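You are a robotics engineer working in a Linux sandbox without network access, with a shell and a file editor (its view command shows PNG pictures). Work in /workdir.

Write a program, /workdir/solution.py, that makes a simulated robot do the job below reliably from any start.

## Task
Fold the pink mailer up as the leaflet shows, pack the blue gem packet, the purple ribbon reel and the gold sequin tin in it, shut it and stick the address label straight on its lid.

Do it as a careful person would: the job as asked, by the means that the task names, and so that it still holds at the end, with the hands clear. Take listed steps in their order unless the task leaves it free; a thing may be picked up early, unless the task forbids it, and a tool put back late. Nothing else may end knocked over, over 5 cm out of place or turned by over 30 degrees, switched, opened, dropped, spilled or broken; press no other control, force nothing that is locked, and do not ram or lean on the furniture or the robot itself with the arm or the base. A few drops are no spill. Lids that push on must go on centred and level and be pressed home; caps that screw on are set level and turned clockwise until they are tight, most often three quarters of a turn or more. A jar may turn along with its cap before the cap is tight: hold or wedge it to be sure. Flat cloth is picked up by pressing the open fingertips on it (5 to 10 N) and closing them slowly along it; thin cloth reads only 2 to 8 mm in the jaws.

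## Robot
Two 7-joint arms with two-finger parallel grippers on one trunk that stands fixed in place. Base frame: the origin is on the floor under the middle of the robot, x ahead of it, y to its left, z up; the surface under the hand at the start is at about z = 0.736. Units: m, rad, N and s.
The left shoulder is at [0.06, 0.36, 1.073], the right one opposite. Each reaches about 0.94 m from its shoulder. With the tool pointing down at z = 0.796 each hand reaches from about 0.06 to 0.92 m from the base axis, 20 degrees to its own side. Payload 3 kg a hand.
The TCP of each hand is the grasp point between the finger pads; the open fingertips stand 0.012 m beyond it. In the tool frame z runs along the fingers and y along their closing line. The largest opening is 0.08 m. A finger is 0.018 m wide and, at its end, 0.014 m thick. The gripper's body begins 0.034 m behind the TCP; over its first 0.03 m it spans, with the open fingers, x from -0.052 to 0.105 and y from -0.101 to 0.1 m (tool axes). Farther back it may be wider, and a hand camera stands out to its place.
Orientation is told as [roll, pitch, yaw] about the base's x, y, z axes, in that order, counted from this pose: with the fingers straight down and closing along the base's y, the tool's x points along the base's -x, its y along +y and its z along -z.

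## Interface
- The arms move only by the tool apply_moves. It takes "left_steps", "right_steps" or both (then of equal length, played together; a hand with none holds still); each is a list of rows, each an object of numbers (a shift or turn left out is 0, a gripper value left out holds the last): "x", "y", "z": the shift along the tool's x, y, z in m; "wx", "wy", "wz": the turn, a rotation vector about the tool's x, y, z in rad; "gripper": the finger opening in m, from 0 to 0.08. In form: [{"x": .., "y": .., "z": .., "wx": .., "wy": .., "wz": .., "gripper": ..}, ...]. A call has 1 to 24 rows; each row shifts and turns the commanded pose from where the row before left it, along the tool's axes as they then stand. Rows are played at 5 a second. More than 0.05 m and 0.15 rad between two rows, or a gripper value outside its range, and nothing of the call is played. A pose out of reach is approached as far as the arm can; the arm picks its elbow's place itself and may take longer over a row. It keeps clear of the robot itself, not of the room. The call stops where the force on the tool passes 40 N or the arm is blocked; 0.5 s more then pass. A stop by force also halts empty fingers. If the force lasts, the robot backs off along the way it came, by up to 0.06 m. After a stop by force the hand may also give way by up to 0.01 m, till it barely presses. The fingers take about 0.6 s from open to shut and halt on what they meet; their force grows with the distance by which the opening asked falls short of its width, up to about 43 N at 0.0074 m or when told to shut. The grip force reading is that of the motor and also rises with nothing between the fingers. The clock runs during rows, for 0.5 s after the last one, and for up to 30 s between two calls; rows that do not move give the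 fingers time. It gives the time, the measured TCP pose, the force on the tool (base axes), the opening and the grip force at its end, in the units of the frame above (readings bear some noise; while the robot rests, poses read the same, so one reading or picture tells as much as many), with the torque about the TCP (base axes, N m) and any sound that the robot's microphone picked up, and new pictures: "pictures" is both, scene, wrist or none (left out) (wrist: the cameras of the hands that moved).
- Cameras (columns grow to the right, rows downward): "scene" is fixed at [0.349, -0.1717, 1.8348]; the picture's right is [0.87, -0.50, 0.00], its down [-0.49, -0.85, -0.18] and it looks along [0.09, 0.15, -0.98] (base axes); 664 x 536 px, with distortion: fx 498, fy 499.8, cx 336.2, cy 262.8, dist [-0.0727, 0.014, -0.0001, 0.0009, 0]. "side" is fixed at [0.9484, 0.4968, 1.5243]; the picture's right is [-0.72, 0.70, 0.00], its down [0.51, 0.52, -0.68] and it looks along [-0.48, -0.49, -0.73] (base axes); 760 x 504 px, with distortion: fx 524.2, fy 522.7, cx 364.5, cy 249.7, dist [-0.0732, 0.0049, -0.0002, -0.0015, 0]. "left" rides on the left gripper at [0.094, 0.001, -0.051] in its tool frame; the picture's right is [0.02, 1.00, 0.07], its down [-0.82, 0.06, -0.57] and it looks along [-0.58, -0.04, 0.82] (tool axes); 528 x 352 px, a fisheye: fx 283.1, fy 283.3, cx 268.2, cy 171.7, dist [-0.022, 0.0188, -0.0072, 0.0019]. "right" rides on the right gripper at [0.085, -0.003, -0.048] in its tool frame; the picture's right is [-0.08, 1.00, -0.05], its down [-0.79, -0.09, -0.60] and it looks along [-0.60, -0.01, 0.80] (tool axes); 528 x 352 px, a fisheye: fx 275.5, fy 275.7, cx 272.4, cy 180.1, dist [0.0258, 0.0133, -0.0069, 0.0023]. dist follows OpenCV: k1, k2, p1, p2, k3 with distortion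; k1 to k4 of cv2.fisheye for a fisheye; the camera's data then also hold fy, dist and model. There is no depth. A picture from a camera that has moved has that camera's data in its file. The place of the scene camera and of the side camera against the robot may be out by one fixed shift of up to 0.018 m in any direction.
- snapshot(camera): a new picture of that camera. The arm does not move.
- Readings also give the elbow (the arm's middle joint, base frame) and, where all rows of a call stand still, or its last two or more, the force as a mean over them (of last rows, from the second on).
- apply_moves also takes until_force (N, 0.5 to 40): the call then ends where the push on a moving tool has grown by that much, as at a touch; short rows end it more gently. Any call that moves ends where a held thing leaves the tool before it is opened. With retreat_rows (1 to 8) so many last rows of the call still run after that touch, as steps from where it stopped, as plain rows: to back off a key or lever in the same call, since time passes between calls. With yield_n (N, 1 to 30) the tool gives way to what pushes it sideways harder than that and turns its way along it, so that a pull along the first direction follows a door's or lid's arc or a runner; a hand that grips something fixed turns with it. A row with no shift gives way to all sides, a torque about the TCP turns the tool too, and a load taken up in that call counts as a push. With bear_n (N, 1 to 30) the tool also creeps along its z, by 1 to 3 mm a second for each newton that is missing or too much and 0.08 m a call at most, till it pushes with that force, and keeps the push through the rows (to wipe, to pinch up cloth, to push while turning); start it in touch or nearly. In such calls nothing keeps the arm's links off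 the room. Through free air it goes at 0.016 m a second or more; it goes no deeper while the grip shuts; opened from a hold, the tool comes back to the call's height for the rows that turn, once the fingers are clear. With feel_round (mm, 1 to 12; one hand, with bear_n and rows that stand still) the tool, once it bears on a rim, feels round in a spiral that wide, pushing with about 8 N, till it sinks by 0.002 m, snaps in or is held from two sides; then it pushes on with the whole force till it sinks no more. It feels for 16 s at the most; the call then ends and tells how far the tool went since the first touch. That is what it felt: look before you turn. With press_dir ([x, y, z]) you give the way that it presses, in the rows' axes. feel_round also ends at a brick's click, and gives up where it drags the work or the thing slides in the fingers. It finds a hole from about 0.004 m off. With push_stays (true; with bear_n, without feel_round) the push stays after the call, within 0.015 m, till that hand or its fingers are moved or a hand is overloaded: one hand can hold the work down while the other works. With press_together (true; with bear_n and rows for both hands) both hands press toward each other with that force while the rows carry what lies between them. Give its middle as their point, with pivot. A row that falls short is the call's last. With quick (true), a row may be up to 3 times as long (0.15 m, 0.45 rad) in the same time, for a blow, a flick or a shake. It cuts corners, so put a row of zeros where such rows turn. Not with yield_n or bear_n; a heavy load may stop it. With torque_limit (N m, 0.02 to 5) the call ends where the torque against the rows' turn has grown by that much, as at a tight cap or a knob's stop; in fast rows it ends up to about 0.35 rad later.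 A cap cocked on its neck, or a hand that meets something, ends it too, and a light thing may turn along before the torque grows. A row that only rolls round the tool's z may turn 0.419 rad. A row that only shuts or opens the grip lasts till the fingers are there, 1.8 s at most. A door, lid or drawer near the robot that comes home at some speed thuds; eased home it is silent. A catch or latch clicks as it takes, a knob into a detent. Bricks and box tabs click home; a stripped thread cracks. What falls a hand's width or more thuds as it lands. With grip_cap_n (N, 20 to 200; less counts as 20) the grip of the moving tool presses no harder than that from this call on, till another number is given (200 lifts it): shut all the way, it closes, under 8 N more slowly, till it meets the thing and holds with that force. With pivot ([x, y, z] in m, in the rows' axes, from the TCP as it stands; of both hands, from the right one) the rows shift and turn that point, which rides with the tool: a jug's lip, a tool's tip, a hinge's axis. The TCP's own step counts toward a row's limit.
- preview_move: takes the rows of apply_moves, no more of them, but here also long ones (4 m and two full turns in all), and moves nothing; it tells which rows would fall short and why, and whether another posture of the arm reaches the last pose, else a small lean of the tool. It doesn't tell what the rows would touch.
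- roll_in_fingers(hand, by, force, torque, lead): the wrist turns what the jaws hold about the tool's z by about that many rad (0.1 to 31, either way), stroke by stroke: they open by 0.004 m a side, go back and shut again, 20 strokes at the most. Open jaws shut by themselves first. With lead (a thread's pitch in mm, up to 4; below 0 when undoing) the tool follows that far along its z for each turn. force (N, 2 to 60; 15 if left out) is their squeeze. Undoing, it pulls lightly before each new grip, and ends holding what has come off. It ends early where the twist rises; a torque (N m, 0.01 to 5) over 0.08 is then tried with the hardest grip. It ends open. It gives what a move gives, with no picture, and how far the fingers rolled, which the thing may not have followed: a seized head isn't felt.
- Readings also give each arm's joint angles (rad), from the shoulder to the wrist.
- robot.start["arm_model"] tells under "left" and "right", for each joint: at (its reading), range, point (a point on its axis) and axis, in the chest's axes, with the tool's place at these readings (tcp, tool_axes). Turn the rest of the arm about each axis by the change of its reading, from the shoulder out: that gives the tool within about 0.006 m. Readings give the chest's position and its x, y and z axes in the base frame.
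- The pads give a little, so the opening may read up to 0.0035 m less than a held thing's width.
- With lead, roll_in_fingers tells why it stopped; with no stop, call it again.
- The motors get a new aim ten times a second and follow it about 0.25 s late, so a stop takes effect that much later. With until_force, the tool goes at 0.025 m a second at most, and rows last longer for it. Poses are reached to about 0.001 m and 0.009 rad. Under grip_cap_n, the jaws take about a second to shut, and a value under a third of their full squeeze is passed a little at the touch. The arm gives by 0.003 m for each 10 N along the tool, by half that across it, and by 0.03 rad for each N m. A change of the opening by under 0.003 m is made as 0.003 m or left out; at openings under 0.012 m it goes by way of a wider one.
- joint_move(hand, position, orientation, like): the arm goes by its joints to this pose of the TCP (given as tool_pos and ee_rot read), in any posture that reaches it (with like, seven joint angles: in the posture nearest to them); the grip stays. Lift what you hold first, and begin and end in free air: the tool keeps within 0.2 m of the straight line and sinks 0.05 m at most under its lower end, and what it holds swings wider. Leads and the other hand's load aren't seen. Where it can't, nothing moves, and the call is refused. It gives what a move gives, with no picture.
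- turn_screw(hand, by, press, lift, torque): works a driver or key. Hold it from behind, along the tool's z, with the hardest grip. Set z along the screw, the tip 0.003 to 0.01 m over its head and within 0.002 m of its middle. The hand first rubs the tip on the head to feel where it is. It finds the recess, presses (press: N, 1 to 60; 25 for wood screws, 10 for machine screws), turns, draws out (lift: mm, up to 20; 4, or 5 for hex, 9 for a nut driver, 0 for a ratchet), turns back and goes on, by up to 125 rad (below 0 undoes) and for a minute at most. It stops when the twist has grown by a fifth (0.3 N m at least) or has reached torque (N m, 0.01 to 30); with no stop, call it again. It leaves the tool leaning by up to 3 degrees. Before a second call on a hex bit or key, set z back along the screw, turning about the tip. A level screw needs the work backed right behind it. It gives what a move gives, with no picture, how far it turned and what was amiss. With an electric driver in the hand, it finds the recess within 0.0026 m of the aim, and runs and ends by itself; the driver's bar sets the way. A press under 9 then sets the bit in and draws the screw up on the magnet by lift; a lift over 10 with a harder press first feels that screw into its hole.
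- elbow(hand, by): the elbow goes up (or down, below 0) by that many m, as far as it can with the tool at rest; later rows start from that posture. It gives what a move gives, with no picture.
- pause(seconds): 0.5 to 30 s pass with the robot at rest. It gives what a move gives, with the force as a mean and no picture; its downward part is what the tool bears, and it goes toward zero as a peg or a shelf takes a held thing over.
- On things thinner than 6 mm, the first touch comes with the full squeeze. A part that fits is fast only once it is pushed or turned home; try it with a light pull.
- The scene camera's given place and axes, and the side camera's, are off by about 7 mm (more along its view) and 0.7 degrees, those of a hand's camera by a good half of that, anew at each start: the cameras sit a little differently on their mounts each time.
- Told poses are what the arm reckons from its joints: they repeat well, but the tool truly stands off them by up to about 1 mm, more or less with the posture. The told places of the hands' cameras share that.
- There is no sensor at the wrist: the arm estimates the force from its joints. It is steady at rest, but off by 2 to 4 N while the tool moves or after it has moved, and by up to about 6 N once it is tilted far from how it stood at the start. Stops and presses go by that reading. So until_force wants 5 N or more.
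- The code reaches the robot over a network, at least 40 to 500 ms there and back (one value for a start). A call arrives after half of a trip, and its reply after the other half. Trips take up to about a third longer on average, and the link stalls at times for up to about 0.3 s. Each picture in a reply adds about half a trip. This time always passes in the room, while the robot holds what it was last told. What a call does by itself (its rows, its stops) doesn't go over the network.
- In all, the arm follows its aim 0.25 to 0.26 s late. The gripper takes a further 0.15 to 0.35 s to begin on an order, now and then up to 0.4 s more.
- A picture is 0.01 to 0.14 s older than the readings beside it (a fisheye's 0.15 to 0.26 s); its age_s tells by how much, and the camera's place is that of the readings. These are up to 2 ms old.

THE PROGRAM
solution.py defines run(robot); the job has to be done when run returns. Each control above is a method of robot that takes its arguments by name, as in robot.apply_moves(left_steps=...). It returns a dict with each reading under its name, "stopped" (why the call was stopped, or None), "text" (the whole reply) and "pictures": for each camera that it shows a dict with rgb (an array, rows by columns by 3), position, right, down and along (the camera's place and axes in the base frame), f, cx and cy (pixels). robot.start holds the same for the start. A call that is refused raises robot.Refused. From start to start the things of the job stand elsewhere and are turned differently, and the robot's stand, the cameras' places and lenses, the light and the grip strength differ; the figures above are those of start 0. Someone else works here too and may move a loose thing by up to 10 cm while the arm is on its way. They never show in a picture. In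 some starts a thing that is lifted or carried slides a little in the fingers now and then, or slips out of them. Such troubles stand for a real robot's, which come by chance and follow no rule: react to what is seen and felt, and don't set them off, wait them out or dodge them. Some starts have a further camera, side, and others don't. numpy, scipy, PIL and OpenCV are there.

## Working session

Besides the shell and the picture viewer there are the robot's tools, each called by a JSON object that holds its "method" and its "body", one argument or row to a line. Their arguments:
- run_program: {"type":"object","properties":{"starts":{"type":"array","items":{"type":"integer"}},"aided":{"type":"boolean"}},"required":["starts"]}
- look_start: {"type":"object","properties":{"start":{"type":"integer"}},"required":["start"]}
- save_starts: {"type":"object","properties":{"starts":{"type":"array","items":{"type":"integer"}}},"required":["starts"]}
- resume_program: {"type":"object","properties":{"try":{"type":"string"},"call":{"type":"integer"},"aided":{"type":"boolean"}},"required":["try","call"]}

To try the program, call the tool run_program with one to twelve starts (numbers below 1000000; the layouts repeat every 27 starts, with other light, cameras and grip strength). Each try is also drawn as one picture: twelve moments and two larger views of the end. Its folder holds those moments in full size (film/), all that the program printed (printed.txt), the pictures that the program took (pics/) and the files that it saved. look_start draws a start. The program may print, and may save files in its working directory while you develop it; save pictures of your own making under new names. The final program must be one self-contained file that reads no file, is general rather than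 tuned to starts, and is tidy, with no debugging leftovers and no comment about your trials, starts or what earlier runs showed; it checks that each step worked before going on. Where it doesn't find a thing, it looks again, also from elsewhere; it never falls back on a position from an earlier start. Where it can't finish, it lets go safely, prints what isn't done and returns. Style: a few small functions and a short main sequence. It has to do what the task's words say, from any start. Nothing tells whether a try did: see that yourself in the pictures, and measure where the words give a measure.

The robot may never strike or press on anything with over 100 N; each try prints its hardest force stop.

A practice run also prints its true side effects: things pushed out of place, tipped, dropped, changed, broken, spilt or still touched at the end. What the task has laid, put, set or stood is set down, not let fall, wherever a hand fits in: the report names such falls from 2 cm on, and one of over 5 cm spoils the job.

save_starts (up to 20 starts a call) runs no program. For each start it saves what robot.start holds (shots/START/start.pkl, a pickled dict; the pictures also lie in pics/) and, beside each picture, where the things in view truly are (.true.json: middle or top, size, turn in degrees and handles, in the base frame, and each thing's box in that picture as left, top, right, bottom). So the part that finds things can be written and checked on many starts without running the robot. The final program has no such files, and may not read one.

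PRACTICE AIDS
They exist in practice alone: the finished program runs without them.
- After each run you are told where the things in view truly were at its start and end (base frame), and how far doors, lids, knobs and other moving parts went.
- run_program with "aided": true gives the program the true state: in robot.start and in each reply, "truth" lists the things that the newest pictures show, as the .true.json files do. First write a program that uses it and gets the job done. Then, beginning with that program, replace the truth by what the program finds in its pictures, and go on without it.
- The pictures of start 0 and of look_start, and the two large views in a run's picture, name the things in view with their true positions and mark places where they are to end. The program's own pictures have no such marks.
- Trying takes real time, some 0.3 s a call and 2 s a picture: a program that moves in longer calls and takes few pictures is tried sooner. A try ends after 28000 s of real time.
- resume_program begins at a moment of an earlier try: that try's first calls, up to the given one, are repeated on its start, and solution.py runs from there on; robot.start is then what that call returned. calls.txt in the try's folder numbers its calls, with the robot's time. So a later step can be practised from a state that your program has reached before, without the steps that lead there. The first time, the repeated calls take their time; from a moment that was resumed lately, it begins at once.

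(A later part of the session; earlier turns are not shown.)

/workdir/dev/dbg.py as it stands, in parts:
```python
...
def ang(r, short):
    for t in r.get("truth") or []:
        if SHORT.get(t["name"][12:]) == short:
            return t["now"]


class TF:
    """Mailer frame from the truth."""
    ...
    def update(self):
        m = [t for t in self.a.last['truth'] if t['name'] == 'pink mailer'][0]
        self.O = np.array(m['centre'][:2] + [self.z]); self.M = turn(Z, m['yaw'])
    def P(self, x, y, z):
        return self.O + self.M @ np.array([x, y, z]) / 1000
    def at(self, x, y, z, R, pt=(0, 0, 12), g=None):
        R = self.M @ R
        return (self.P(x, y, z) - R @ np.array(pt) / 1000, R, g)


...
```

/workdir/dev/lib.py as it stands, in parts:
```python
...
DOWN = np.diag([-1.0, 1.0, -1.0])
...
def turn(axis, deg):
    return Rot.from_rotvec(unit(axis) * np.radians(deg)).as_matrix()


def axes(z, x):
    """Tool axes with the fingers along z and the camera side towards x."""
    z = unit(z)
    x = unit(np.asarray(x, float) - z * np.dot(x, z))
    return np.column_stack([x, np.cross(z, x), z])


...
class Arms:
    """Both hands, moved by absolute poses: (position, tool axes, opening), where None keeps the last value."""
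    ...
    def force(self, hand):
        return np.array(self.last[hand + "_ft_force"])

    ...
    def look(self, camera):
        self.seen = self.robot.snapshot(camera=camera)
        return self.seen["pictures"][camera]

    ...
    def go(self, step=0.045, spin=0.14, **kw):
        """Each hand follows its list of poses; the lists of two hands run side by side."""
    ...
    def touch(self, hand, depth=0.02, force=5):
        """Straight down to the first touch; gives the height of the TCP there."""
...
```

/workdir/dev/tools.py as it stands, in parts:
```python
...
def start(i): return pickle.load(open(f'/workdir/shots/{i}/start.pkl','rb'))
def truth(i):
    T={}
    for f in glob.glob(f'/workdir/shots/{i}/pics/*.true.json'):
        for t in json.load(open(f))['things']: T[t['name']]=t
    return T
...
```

```bash
cd /workdir; ls; ls dev runs; cat dev/lib.py dev/dbg.py dev/mk
```

```text
__pycache__
dev
pics
runs
shots
solution.py
start0
v
dev:
a.py
dbg.py
e1.py
e2.py
e3.py
e4.py
e5.py
e6.py
e7.py
e8.py
geo.py
lib.py
mk
mont.py
sheet.py
tools.py

runs:
003_start4
004_start4
005_start4
006_start4
007_start4
008_start4
009_start4
010_start4
011_start4
012_start4
013_start4
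014_start15
015_start15
016_start15
017_start15
018_start6
import numpy as np
import cv2
from scipy.spatial.transform import Rotation as Rot

DOWN = np.diag([-1.0, 1.0, -1.0])
HANDS = ("left", "right")
X, Y, Z = np.eye(3)


def unit(v):
    v = np.asarray(v, float)
    return v / np.linalg.norm(v)


def turn(axis, deg):
    return Rot.from_rotvec(unit(axis) * np.radians(deg)).as_matrix()


def axes(z, x):
    """Tool axes with the fingers along z and the camera side towards x."""
    z = unit(z)
    x = unit(np.asarray(x, float) - z * np.dot(x, z))
    return np.column_stack([x, np.cross(z, x), z])


def project(cam, pts):
    d = np.asarray(pts, float) - cam["position"]
    w = np.maximum(d @ cam["along"], 1e-6)
    x, y = d @ cam["right"] / w, d @ cam["down"] / w
    k = cam["dist"]
    r2 = x * x + y * y
    if cam["model"] == "fisheye":
        r = np.sqrt(r2) + 1e-12
        t = np.arctan(r)
        s = t * (1 + k[0] * t**2 + k[1] * t**4 + k[2] * t**6 + k[3] * t**8) / r
        u, v = x * s, y * s
    else:
        r2 = np.minimum(r2, 2.0)
        s = 1 + k[0] * r2 + k[1] * r2**2 + k[4] * r2**3
        u = x * s + 2 * k[2] * x * y + k[3] * (r2 + 2 * x * x)
        v = y * s + k[2] * (r2 + 2 * y * y) + 2 * k[3] * x * y
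    return np.stack([cam["f"] * u + cam["cx"], cam["fy"] * v + cam["cy"]], -1)


def rays(cam, px):
    px = np.asarray(px, float).reshape(-1, 1, 2)
    K = np.array([[cam["f"], 0, cam["cx"]], [0, cam["fy"], cam["cy"]], [0, 0, 1]])
    undo = cv2.fisheye.undistortPoints if cam["model"] == "fisheye" else cv2.undistortPoints
    n = undo(px, K, np.asarray(cam["dist"], float)).reshape(-1, 2)
    return n[:, :1] * cam["right"] + n[:, 1:] * cam["down"] + cam["along"]


def on_plane(cam, px, z):
    d = rays(cam, px)
    return cam["position"] + d * ((z - cam["position"][2]) / d[:, 2:])


class Arms:
    """Both hands, moved by absolute poses: (position, tool axes, opening), where None keeps the last value."""

    def __init__(self, robot):
        self.robot = robot
        self.last = robot.start
        if "left_tool_pos" not in self.last:
            self.last = robot.pause(seconds=0.5)
        self.aim = {h: self.pose(h) for h in HANDS}

    def pose(self, hand):
        r = self.last
        return np.array(r[hand + "_tool_pos"]), Rot.from_euler("xyz", r[hand + "_ee_rot"]).as_matrix() @ DOWN

    def force(self, hand):
        return np.array(self.last[hand + "_ft_force"])

    def width(self, hand):
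        return self.last[hand + "_gripper_width"]

    def look(self, camera):
        self.seen = self.robot.snapshot(camera=camera)
        return self.seen["pictures"][camera]

    def trim(self, hand, share=0.5):
        """In free air: draw the reckoned aim towards the measured pose."""
        (p, R), (q, S) = self.aim[hand], self.pose(hand)
        self.aim[hand] = p + share * (q - p), R @ Rot.from_rotvec(share * Rot.from_matrix(R.T @ S).as_rotvec()).as_matrix()

    def go(self, step=0.045, spin=0.14, **kw):
        """Each hand follows its list of poses; the lists of two hands run side by side."""
        ways = {h: kw.pop(h) for h in HANDS if h in kw}
        ways = {h: [w] if isinstance(w, tuple) else list(w) for h, w in ways.items()}
        at = dict(self.aim)
        track = {h: [] for h in ways}
        for i in range(max(map(len, ways.values()))):
            to, n = {}, 1
            for h, w in ways.items():
                p, R, g = (tuple(w[i]) + (None, None))[:3] if i < len(w) else (None, None, None)
                p = at[h][0] if p is None else np.asarray(p, float)
                R = at[h][1] if R is None else R
                rv = Rot.from_matrix(at[h][1].T @ R).as_rotvec()
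                to[h] = p, R, g, rv
                n = max(n, int(np.ceil(max(np.linalg.norm(p - at[h][0]) / step, np.linalg.norm(rv) / spin) - 1e-6)))
            for h, (p, R, g, rv) in to.items():
                for t in np.arange(1, n + 1) / n:
                    track[h].append((at[h][0] + t * (p - at[h][0]), at[h][1] @ Rot.from_rotvec(t * rv).as_matrix(), g))
                at[h] = p, R
        for i in range(0, len(next(iter(track.values()))), 24):
            if self.play({h: t[i:i + 24] for h, t in track.items()}, **kw):
                break
        return self.last["stopped"]

    def play(self, tracks, **kw):
        steps = {}
        for hand, track in tracks.items():
            rows = steps[hand + "_steps"] = []
            for p, R, g in track:
                p0, R0 = self.aim[hand]
                move = (*(R0.T @ (p - p0)), *Rot.from_matrix(R0.T @ R).as_rotvec())
                rows.append(dict(zip(("x", "y", "z", "wx", "wy", "wz"), map(float, move))))
                if g is not None:
                    rows[-1]["gripper"] = float(g)
                self.aim[hand] = p, R
        self.last = self.robot.apply_moves(**steps, **kw)
        if self.last["stopped"] or "bear_n" in kw:
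            for hand in tracks:
                self.trim(hand, 1.0)
        return self.last["stopped"]

    def touch(self, hand, depth=0.02, force=5):
        """Straight down to the first touch; gives the height of the TCP there."""
        p, R = self.aim[hand]
        if not self.go(step=0.0015, until_force=force, **{hand: (p - depth * Z,)}):
            return None
        z = self.pose(hand)[0][2]
        self.aim[hand] = np.array([p[0], p[1], z]), R
        return z

SHORT = {"front wall": "F", "back wall": "B", "left front ear": "lfe", "right front ear": "rfe", "left back ear": "lbe", "right back ear": "rbe",
         "left outer wall": "Lo", "left wall top": "Lt", "left inner wall": "Li", "right outer wall": "Ro", "right wall top": "Rt", "right inner wall": "Ri",
         "lid": "lid", "left lid wing": "lw", "right lid wing": "rw", "tuck flap": "tuck"}


def tr(r):
    T = {t["name"]: t for t in r.get("truth") or []}
    s = " ".join("%s=%.0f" % (v, T["pink mailer " + k]["now"]) for k, v in SHORT.items() if "pink mailer " + k in T and abs(T["pink mailer " + k]["now"]) > 0.4)
    m = T.get("pink mailer")
    return s + (" M%s %s t%s" % (m["centre"], m["yaw"], m["tilt"]) if m else "")


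def mm(v):
    return np.round(np.asarray(v) * 1000, 1).tolist()


def note(r):
    keys = ("time:", "stops so far", "left_", "right_", "chest", "left joints", "right joints")
    return " | ".join(l for l in r["text"].split("\n") if not l.startswith(keys) and "as much as was asked" not in l)


_play = Arms.play


def _logged(self, tracks, **kw):
    s = _play(self, tracks, **kw)
    n = note(self.last)
    if n:
        print("  ! t=%.0f" % self.last["time"], n[:170])
    return s


Arms.play = _logged


def ang(r, short):
    for t in r.get("truth") or []:
        if SHORT.get(t["name"][12:]) == short:
            return t["now"]


class TF:
    """Mailer frame from the truth."""
    def __init__(self, a, z=None):
        self.a, self.z = a, z or [t for t in a.last['truth'] if t['name'] == 'pink mailer'][0]['foot_top_z'][0] + 0.0003
        self.update()
    def update(self):
        m = [t for t in self.a.last['truth'] if t['name'] == 'pink mailer'][0]
        self.O = np.array(m['centre'][:2] + [self.z]); self.M = turn(Z, m['yaw'])
    def P(self, x, y, z):
        return self.O + self.M @ np.array([x, y, z]) / 1000
    def at(self, x, y, z, R, pt=(0, 0, 12), g=None):
        R = self.M @ R
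        return (self.P(x, y, z) - R @ np.array(pt) / 1000, R, g)


class Spy:
    """Logs every call of the robot."""
    def __init__(self, robot):
        self._r, self.start, self.Refused = robot, robot.start, robot.Refused
        self._f = open("log.pkl", "wb")
        self._dump("start", {}, robot.start)
    def _dump(self, name, kw, r):
        import pickle
        pickle.dump((name, kw, {k: v for k, v in r.items() if k != "pictures"}), self._f); self._f.flush()
    def __getattr__(self, name):
        def call(**kw):
            r = getattr(self._r, name)(**kw)
            self._dump(name, kw, r)
            return r
        return call


_init = Arms.__init__
Arms.__init__ = lambda self, robot: _init(self, robot if hasattr(robot, "mock") else Spy(robot))
#!/bin/bash
cd /workdir/dev; cat lib.py "$@" > ../solution.py; python3 -m py_compile ../solution.py
```

```bash
cd /workdir; cat dev/tools.py dev/sheet.py; cat dev/e6.py; cat dev/e7.py; cat dev/e8.py
```

```text
import sys,pickle,json,glob,os
sys.path.insert(0,'/workdir/dev')
from lib import *
def start(i): return pickle.load(open(f'/workdir/shots/{i}/start.pkl','rb'))
def truth(i):
    T={}
    for f in glob.glob(f'/workdir/shots/{i}/pics/*.true.json'):
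        for t in json.load(open(f))['things']: T[t['name']]=t
    return T
def loadcam(png):
    c=json.load(open(png[:-4]+'.json'))
    for k in ('position','right','down','along','dist'): c[k]=np.array(c[k])
    c['rgb']=cv2.imread(png)[:,:,::-1].copy()
    return c
def topdown(cam,z,x0=0.1,x1=1.1,y0=-0.75,y1=0.65,res=0.002):
    xs=np.arange(x1,x0,-res); ys=np.arange(y1,y0,-res)
    P=np.stack([*np.meshgrid(xs,ys,indexing='ij'),np.full((len(xs),len(ys)),z)],-1)
    uv=project(cam,P).astype(np.float32)
    return cv2.remap(cam['rgb'],uv[...,0],uv[...,1],cv2.INTER_LINEAR)[:,:,::-1].copy()
def rect(cam,o,ex,ey,xr,yr,res,grid=0.01):
    xs=np.arange(xr[0],xr[1],res); ys=np.arange(yr[1],yr[0],-res)
    P=np.array(o)+xs[None,:,None]*np.array(ex)+ys[:,None,None]*np.array(ey)
    uv=project(cam,P).astype(np.float32)
    im=cv2.remap(cam['rgb'],uv[...,0],uv[...,1],cv2.INTER_CUBIC)[:,:,::-1].copy()
    if grid:
        ov=im.copy()
        for x in np.arange(np.ceil(xr[0]/grid),xr[1]/grid)*grid:
            c=int(round((x-xr[0])/res)); cv2.line(ov,(c,0),(c,9999),(255,255,0),1); 
        for y in np.arange(np.ceil(yr[0]/grid),yr[1]/grid)*grid:
            r=int(round((yr[1]-y)/res)); cv2.line(ov,(0,r),(9999,r),(255,255,0),1)
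        im=cv2.addWeighted(im,.8,ov,.2,0)
        for x in np.arange(np.ceil(xr[0]/grid/2),xr[1]/grid/2)*grid*2: cv2.putText(im,'%d'%round(x*1000),(int((x-xr[0])/res)-10,12),0,0.35,(0,255,255),1)
        for y in np.arange(np.ceil(yr[0]/grid/2),yr[1]/grid/2)*grid*2: cv2.putText(im,'%d'%round(y*1000),(0,int((yr[1]-y)/res)+4),0,0.35,(0,255,255),1)
    return im
import sys,cv2,numpy as np,glob,os
# usage: sheet.py cols scale files...
cols=int(sys.argv[1]); sc=float(sys.argv[2]); fs=sys.argv[3:]
ims=[]
for f in fs:
    im=cv2.imread(f)
    if 'left' in f or 'right' in f: im=im[::-1,::-1]
    im=cv2.resize(im,(int(528*sc),int(352*sc)),interpolation=cv2.INTER_CUBIC if sc>1 else cv2.INTER_AREA)
    cv2.putText(im,os.path.basename(f)[:-4],(5,15),0,0.5,(0,255,255),1)
    ims.append(im)
while len(ims)%cols: ims.append(ims[0]*0)
cv2.imwrite('/workdir/v/a.png',np.vstack([np.hstack(ims[i:i+cols]) for i in range(0,len(ims),cols)]))

def run(robot):
    a = Arms(robot); f = TF(a); at = f.at
    a.go(left=[(f.P(-100, 0, 200), axes(-Z, Y), 0.08)], right=(f.P(150, -130, 150), DOWN, 0.0))
    a.look('right')
    RL = turn(Y, -8) @ axes(-Z, -X)
    A = (axes(-Z, X), (-9, 0, 12), 0.0)
    a.go(right=[at(228, 25, 60, *A)])
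    a.go(left=[at(-120, 0, 30, RL, (9, 0, 12), 0.06), at(-120, 0, 10, RL, (9, 0, 12))])
    z = a.touch('left')
    a.go(left=[(None,)] * 5, bear_n=20, push_stays=True)
    R, pt, g = A
    for r0, r1 in [(60, 57), (59, 56), (58, 55)]:
        f.update()
        a.go(right=[(a.aim['right'][0] + .03 * Z,), at(228, 25, 40, R, pt, g), at(228, 25, 6, R, pt)])
        z = a.touch('right')
        z0 = (z - at(228, 25, 0, R, pt)[0][2]) * 1000
        def arc(th, r=None, c=152.5, lean=0):
            t = np.radians(th); r = r or r0 + (r1 - r0) * min(th, 30) / 30
            return at(c + r * np.cos(t), 25, z0 + r * np.sin(t), turn(Y, lean) @ R, pt)
        a.go(right=[at(218, 25, z0, R, pt)] + [arc(t) for t in np.linspace(0, 30, 9)], step=0.005)
        print(r0, r1, round(z0, 1), a.force('right'), tr(a.last))
        if ang(a.last, 'Ri') > 8:
            break
    for th in (45, 60, 75, 90):
        a.go(right=[arc(th, r1 - (th - 30) / 8)], step=0.005)
        print(th, a.force('right'), tr(a.last))
    def off(top):
        a.go(right=[arc(t, 50) for t in range(top, 89, -15)] + [at(225, 25, 20, R, pt)], step=0.015); print('   off', a.force('right'), tr(a.last))
        a.last = robot.pause(seconds=10); print('   10s', tr(a.last))
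    off(90)
    for top in (90, 120, 150):
        a.go(right=[arc(t, 48, lean=20) for t in range(45, top + 1, 15)], step=0.01)
        print(top, a.force('right'), tr(a.last))
        off(top)
    a.last = robot.pause(seconds=30); print('   40s', tr(a.last))
    a.go(right=[at(300, 0, 120, axes(-Z, X))])
    a.look('right')

def run(robot):
    a = Arms(robot); f = TF(a, 0.7393); at = f.at
    R, pt, g = (axes(-Z, X), (-9, 0, 12), 0.0)
    def arc(th, r=48, c=154, lean=0):
        t = np.radians(th)
        return at(c + r * np.cos(t), 25, 3 + r * np.sin(t), turn(Y, lean) @ R, pt)
    low = 90
    for top, wait in ((125, 0), (125, 0), (125, 0), (125, 5), (125, 30), (125, 90), (165, 0), (165, 0), (165, 10), (165, 30)):
        a.go(right=[arc(t, lean=10) for t in list(range(low, top, 15)) + [top]], step=0.015)
        for k in range(0, wait, 30):
            a.last = robot.pause(seconds=min(wait, 30))
        s = tr(a.last).split('M')[0]
        low = 50
        a.go(right=[arc(t, lean=10) for t in list(range(top, low, -15)) + [low]], step=0.015); print(top, wait, s, '   off', tr(a.last).split('M')[0])
    for k in range(3):
        a.last = robot.pause(seconds=30); print(tr(a.last))

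def run(robot):
    a = Arms(robot)
    rng = np.random.default_rng(1)
    for i in range(40):
        kw = {}
        for h, s in (('left', 1), ('right', -1)):
            p = np.array([rng.uniform(.35, .62), s * rng.uniform(.17, .3), rng.uniform(.95, 1.0)])
            d = np.radians(rng.uniform(20, 190)) * s
            R = turn([-np.sin(d), np.cos(d), 0], rng.uniform(0, 75)) @ turn(Z, -s * rng.uniform(-60, 140)) @ DOWN
            if i % 8 == 7:
                p, R = np.array([.5, s * .2, .95]), DOWN
            kw[h] = (p, R)
        a.go(**kw)
        if note(a.last):
            for h in HANDS: a.trim(h, 1)
        if i % 8 == 7:
            print(a.last['left_joint angles'], a.last['right_joint angles'])
        if i in (3, 7):
            a.look('scene'); a.look('side')
    print(robot.preview_move(left_steps=[dict(y=-0.3)]))
```

View /workdir/start0/pics/000_side.png

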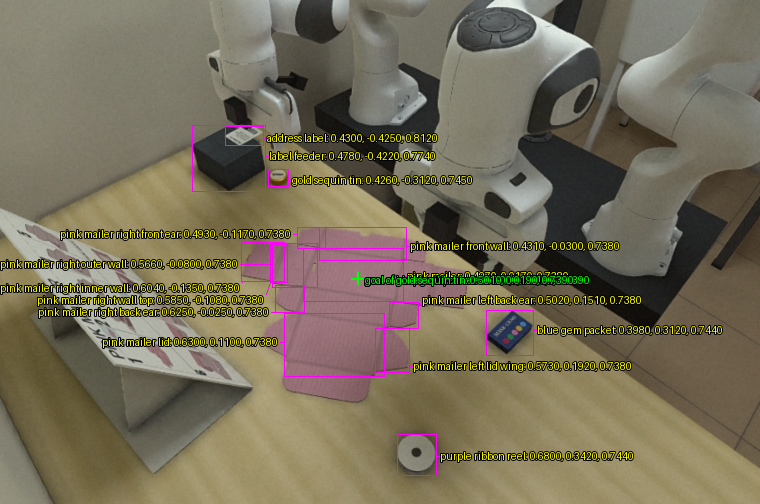

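```bash
cd /workdir; cat > dev/arm.py <<'E'
import numpy as np
from scipy.spatial.transform import Rotation as Rot
DH=[(0,.333,0),(0,0,-np.pi/2),(0,.316,np.pi/2),(.0825,0,np.pi/2),(-.0825,.384,-np.pi/2),(0,0,np.pi/2),(.088,0,np.pi/2)]
def toJ(h,q):
    s=1 if h=='right' else -1
    return np.array([s*q[0],q[1],s*q[2],-q[3],s*q[4],np.pi-q[5],s*q[6]+np.pi/4])
def frames(h,q,tcp=.1034):
    T=np.eye(4); T[:3,3]=[.06,.36 if h=='left' else -.36,.74]; out=[T]
    for (a,d,al),t in zip(DH,toJ(h,q)):
        ca,sa,c,s=np.cos(al),np.sin(al),np.cos(t),np.sin(t)
        T=T@np.array([[c,-s,0,a],[s*ca,c*ca,-sa,-d*sa],[s*sa,c*sa,ca,d*ca],[0,0,0,1]]); out.append(T)
    c=np.sqrt(.5)
    out.append(T@np.array([[c,c,0,0],[-c,c,0,0],[0,0,1,.107+tcp],[0,0,0,1]])@np.diag([-1,-1,1,1]))
    return out
def load(f):
    import pickle
    o=[];f=open(f,'rb')
    while 1:
        try:o.append(pickle.load(f))
        except EOFError:return o
E
cat > dev/a.py <<'E'
import sys; sys.path.insert(0,'/workdir/dev')
from arm import *
from lib import DOWN
np.set_printoptions(precision=3,suppress=True,linewidth=150)
L=load('runs/018_start6/log.pkl')
m=L[0][2]['arm_model']
for h in ('left','right'): print([ (j['range']) for j in m[h]['joints']] if 'joints' in m[h] else m[h])
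for n,kw,r in L[:30:3]:
    if 'left_tool_pos' not in r: continue
    for h in ('left','right'):
        T=frames(h,r[h+'_joint angles'])[-1]
        R=Rot.from_euler('xyz',r[h+'_ee_rot']).as_matrix()@DOWN
        print(h,R.T@(T[:3,3]-r[h+'_tool_pos'])*1000,Rot.from_matrix(R.T@T[:3,:3]).as_rotvec(),np.array(r[h+'_joint angles']))
E
python3 dev/a.py
```

```text
Traceback (most recent call last):
  File "/workdir/dev/a.py", line 5, in <module>
    L=load('runs/018_start6/log.pkl')
  File "/workdir/dev/arm.py", line 17, in load
    o=[];f=open(f,'rb')
           ~~~~^^^^^^^^
FileNotFoundError: [Errno 2] No such file or directory: 'runs/018_start6/log.pkl'
```

```bash
cd /workdir; ls -R runs/018_start6 | head -40; find / -name log.pkl 2>/dev/null
```

```text
runs/018_start6:
calls.txt
film
film.png
pics
printed.txt
solution.py

runs/018_start6/film:
00_0s.png
01_13s.png
02_21s.png
03_28s.png
04_37s.png
05_54s.png
06_67s.png
07_78s.png
08_93s.png
09_102s.png
10_114s.png
11_127s.png

runs/018_start6/pics:
000_left.json
000_left.png
000_right.json
000_right.png
000_scene.json
000_scene.png
000_side.json
000_side.png
007_scene.json
007_scene.png
008_side.json
008_side.png
015_scene.json
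015_scene.png
016_side.json
016_side.png
```

```bash
cd /workdir; head -c 600 runs/018_start6/calls.txt; echo; head -c 1500 runs/018_start6/printed.txt; python3 - <<'E'
import pickle
s=pickle.load(open('shots/15/start.pkl','rb'))
print(s.keys()); print(s['arm_model']['right'])
E
```

```text
1 2.7 s apply_moves
2 6.3 s apply_moves
3 10.2 s apply_moves
4 12.6 s apply_moves
5 12.9 s snapshot
6 13.3 s snapshot
7 15.9 s apply_moves
8 21.0 s apply_moves
9 24.7 s apply_moves
10 28.4 s apply_moves
11 28.7 s snapshot
12 29.1 s snapshot
13 33.4 s apply_moves
14 37.0 s apply_moves
15 39.9 s apply_moves
16 44.0 s apply_moves
17 48.9 s apply_moves
18 54.0 s apply_moves
19 58.5 s apply_moves
20 61.4 s apply_moves
21 64.5 s apply_moves
22 66.7 s apply_moves
23 71.8 s apply_moves
24 74.0 s apply_moves
25 78.5 s apply_moves
26 80.6 s apply_moves
27 83.5 s apply_moves
28 85.9 s apply_moves
29 90.1
  ! t=25 the right forearm leant on something, up to 34 N | stopped in row 15 (right hand): the arm was blocked (forearm on something outside); the commanded pose is now the measu
  ! t=28 the right forearm leant on something, up to 17 N
[0.124, -0.059, 0.225, 2.487, 0.01, 0.702, 0.349] [-0.759, -0.119, 1.115, 2.48, 0.164, 0.717, 0.236]
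[-0.63, -0.089, 0.981, 2.471, 0.117, 0.73, 0.262] [-1.213, -0.976, 1.48, 2.384, 1.075, 1.208, -0.393]
  ! t=67 right hand out of reach, approached as far as the arm can: row 6 (row 6: joint 4 at its end (1 is at the shoulder); short by 0.013 m and 0.122 rad)
[-0.862, -0.15, 1.222, 2.478, 0.213, 0.717, 0.197] [-1.143, -0.654, 1.487, 2.423, 0.826, 0.955, -0.276]
  ! t=102 the right forearm leant on something, up to 40 N | stopped in row 17 (right hand): the arm was blocked (forearm on something outside); the commanded pose is now the measu
  ! t=103 the right forearm leant on something, up to 71 N | hardest press of base, trunk or arm so far: 70 N | stopped in row 2 (right hand): the arm was blocked (forearm on somet
  ! t=105 the right forearm leant on something, up to 43 N | hardest press of base, trunk or arm so far: 70 N | stopped in row 3 (right hand): the arm was blocked (forearm on somet
  ! t=107 the right forearm leant on something, up to 80 N | hardest press of base, trunk or arm so far: 79 N | stopped in row 2 (right hand): the arm was blocked (forearm on somet
  ! t=110 hardest press of base, trunk or arm so far: 79 N
[-1.178, -0.75,dict_keys(['stopped', 'text', 'time', 'left_tool_pos', 'left_ee_rot', 'left_ft_force', 'left_wrist_torque', 'left_gripper_width', 'left_gripper_force', 'left_joint angles', 'left_elbow', 'right_tool_pos', 'right_ee_rot', 'right_ft_force', 'right_wrist_torque', 'right_gripper_width', 'right_gripper_force', 'right_joint angles', 'right_elbow', 'chest position', 'chest axes', 'pictures', 'arm_model'])
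{'at': [0.08011, 0.03962, -0.03089, 2.17747, 0.0014, 0.92293, 0.04817], 'range': [[-2.86234, 2.86234], [-1.72788, 1.72788], [-2.86234, 2.86234], [0.10472, 3.03687], [-2.86234, 2.86234], [-0.57596, 3.12414], [-3.64774, 2.07694]], 'point': [[0.06, -0.36, 0.0], [0.06, -0.36, 0.0], [0.0725, -0.359, 0.3158], [0.1548, -0.3549, 0.3125], [0.5106, -0.3376, 0.1471], [0.5106, -0.3376, 0.1471], [0.5987, -0.3333, 0.0403]], 'axis': [[0.0, 0.0, 1.0], [-0.08, 0.9968, 0.0], [0.0395, 0.0032, 0.9992], [-0.0492, 0.9988, -0.0012], [0.7974, 0.0386, -0.6022], [-0.0484, 0.9988, -0.0001], [0.0016, 0.0, -1.0]], 'slides': [False, False, False, False, False, False, False], 'tcp': [0.5989, -0.3333, -0.0597], 'tool_axes': [[-1.0, -0.0001, -0.0016], [-0.0001, 1.0, 0.0], [0.0016, 0.0, -1.0]]}
```

```bash
cd /workdir; python3 - <<'E'
import re
s=open('dev/dbg.py').read()
s=s.replace('''self._f = open("log.pkl", "wb")''','''open("log.txt", "w").close()''')
s=s.replace('''        import pickle
        pickle.dump((name, kw, {k: v for k, v in r.items() if k != "pictures"}), self._f); self._f.flush()''','''        import json
        with open("log.txt", "a") as f:
            f.write(json.dumps((name, kw, {k: v for k, v in r.items() if k != "pictures"}), default=lambda o: np.asarray(o).tolist()) + "\\n")''')
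open('dev/dbg.py','w').write(s)
s=open('dev/arm.py').read()
s=s[:s.index('def load')]+'''def load(f):
    import json
    return [json.loads(l) for l in open(f)]
'''
open('dev/arm.py','w').write(s)
E
cat > dev/a.py <<'E'
from tools import *
for i in range(27):
    T=truth(i)
    m=T['pink mailer']
    print(i,np.round(m['centre'][:2],2),m['yaw'],' '.join('%s%s%s'%(k.split()[-1][:4],np.round(T[k]['centre'][:2],2).tolist(),T[k].get('yaw','') if 'feed' in k or 'leaf' in k else '') for k in sorted(T) if 'mailer' not in k and 'centre' in T[k] and 'address' not in k).replace(' ',''))
E
python3 dev/a.py
```

```text
0 [0.5  0.02] -55.0 pack[0.4,0.31]tin[0.43,-0.31]feed[0.48,-0.42]-87.0reel[0.68,0.34]
1 [0.53 0.04] -125.0 pack[0.56,0.31]tin[0.43,-0.33]feed[0.62,-0.4]-93.0reel[0.38,0.16]
2 [ 0.51 -0.23] 161.0 pack[0.56,0.22]tin[0.52,0.12]feed[0.58,-0.52]-91.0reel[0.42,-0.56]
3 [0.46 0.05] -123.0 pack[0.39,0.31]tin[0.4,-0.36]feed[0.56,-0.34]-109.0reel[0.55,0.39]
4 [ 0.49 -0.02] -90.0 pack[0.46,0.38]tin[0.34,-0.35]feed[0.62,-0.34]-58.0reel[0.43,0.3]
5 [ 0.51 -0.02] -72.0 pack[0.49,0.29]tin[0.75,-0.2]feed[0.6,-0.39]-54.0reel[0.6,0.2]
6 [0.56 0.06] -159.0 pack[0.53,0.38]tin[0.45,-0.4]feed[0.59,-0.39]-99.0reel[0.64,0.3]
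7 [ 0.55 -0.05] -103.0 pack[0.7,0.18]tin[0.48,-0.32]feed[0.66,-0.38]-124.0reel[0.48,0.23]
8 [ 0.58 -0.  ] -111.0 pack[0.47,0.19]tin[0.79,-0.19]reel[0.51,0.26]
9 [ 0.65 -0.02] -32.0 pack[0.58,0.23]tin[0.48,0.35]feed[0.66,-0.33]-84.0reel[0.49,-0.17]
10 [ 0.62 -0.01] 63.0 pack[0.46,0.3]tin[0.54,-0.26]feed[0.63,-0.36]-83.0reel[0.7,0.27]
11 [ 0.45 -0.04] -133.0 pack[0.53,0.22]tin[0.42,0.14]feed[0.55,-0.44]-95.0reel[0.36,-0.33]
12 [0.58 0.03] -48.0 pack[0.44,0.29]tin[0.59,-0.21]feed[0.72,-0.34]-96.0reel[0.55,0.23]
13 [ 0.51 -0.09] -87.0 pack[0.51,0.18]tin[0.62,0.22]reel[0.51,-0.47]
14 [ 0.54 -0.2 ] -70.0 pack[0.68,0.08]tin[0.52,-0.47]feed[0.69,-0.5]-74.0reel[0.52,0.2]
15 [ 0.53 -0.02] -92.0 pack[0.58,0.26]tin[0.6,-0.26]feed[0.7,-0.38]-94.0reel[0.32,0.2]
16 [ 0.36 -0.1 ] -98.0 pack[0.42,0.17]tin[0.53,0.14]feed[0.52,-0.49]-104.0reel[0.34,-0.38]
17 [0.52 0.03] -88.0 pack[0.39,0.33]tin[0.47,-0.22]feed[0.65,-0.38]-60.0reel[0.64,0.25]
18 [ 0.39 -0.02] -94.0 pack[0.44,0.28]tin[0.46,-0.26]feed[0.68,-0.29]-69.0reel[0.58,0.13]
19 [ 0.46 -0.07] -57.0 pack[0.39,-0.3]tin[0.54,0.35]feed[0.54,-0.4]-126.0reel[0.38,0.31]
20 [ 0.44 -0.03] -84.0 pack[0.6,0.2]tin[0.45,-0.36]feed[0.63,-0.33]-120.0reel[0.4,0.26]
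21 [0.55 0.06] 106.0 pack[0.48,-0.23]tin[0.5,0.33]feed[0.73,-0.22]-74.0reel[0.39,0.18]
22 [ 0.55 -0.12] 93.0 pack[0.38,-0.32]tin[0.42,0.11]feed[0.64,-0.4]-70.0reel[0.51,0.29]
23 [0.57 0.06] -37.0 pack[0.68,0.34]tin[0.54,0.38]feed[0.77,-0.21]-112.0reel[0.5,-0.26]
24 [ 0.5  -0.12] -131.0 pack[0.44,0.13]tin[0.39,-0.38]feed[0.56,-0.47]-111.0reel[0.46,0.24]
25 [ 0.63 -0.22] -25.0 pack[0.69,0.15]tin[0.52,-0.49]feed[0.67,-0.52]-116.0reel[0.75,0.26]
26 [ 0.51 -0.11] -70.0 pack[0.58,0.21]tin[0.32,-0.47]feed[0.62,-0.42]-112.0reel[0.35,0.03]
```

```bash
cd /workdir; cat > dev/e9.py <<'E'

def run(robot):
    a = Arms(robot); f = TF(a); at = f.at
    a.go(left=[(f.P(-228, 25, 150), f.M @ axes(-Z, -X), 0.0)], right=(f.P(120, 0, 150), f.M @ axes(-Z, X), 0.06))
    a.look('left'); f.update()
    RL = turn(Y, 8) @ axes(-Z, X)
    R, pt, g = (axes(-Z, -X), (-9, 0, 12), 0.0)
    a.go(right=[at(120, 0, 30, RL, (9, 0, 12), 0.06), at(120, 0, 10, RL, (9, 0, 12))])
    z = a.touch('right')
    a.go(right=[(None,)] * 5, bear_n=20, push_stays=True)
    a.go(left=[at(-226, 25, 40, R, pt, g), at(-226, 25, 6, R, pt)])
    z = a.touch('left')
    z0 = (z - at(-228, 25, 0, R, pt)[0][2]) * 1000
    def arc(th, r=None, c=154):
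        t = np.radians(th); r = r or 57.5 - 3 * min(th, 30) / 30 - max(0, min(th, 90) - 30) / 8
        return at(-c - r * np.cos(t), 25, z0 + r * np.sin(t) + 3 * min(th, 90) / 90, R, pt)
    a.go(left=[at(-218, 25, z0, R, pt)] + [arc(t) for t in np.linspace(0, 30, 9)] + [arc(t) for t in (45, 60, 75, 90)], step=0.005)
    out = []
    A = lambda: "%.0f/%.0f/%.0f" % (ang(a.last, 'Li'), ang(a.last, 'Lt'), ang(a.last, 'Lo'))
    low = 90
    for top, wait in ((90, 0), (150, 10), (160, 10), (170, 10), (178, 20)):
        a.go(left=[arc(t) for t in list(range(low, top, 15)) + [top]], step=0.01)
        if wait: a.last = robot.pause(seconds=wait)
        s = A() + " F%.0f" % a.force('left')[2]
        low = 45
        a.go(left=[arc(t) for t in list(range(top, low, -15)) + [low]], step=0.015)
        out.append("%d: %s > %s" % (top, s, A()))
    print(" | ".join(out))
    def rev(th):
        t = np.radians(th)
        return at(-156 - 48 * np.cos(t), 25, z0 + 48 * np.sin(t) + 4, R, (9, 0, 12))
    a.go(left=[at(-200, 25, 80, R, pt), at(-100, 25, 80, R, pt), rev(140)])
    for lo, wait in ((45, 0), (0, 0), (0, 15)):
        a.go(left=[rev(t) for t in range(135, lo - 1, -15)], step=0.015)
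        if wait: a.last = robot.pause(seconds=wait)
        s = A()
        a.go(left=[rev(t) for t in range(lo, 140, 15)], step=0.015)
        print(lo, wait, s, '>', A())
    a.go(left=[at(-100, 25, 150, R, pt)], right=[at(120, 0, 150, RL)])
E
dev/mk dbg.py e9.py
```

```text
(no output)
```

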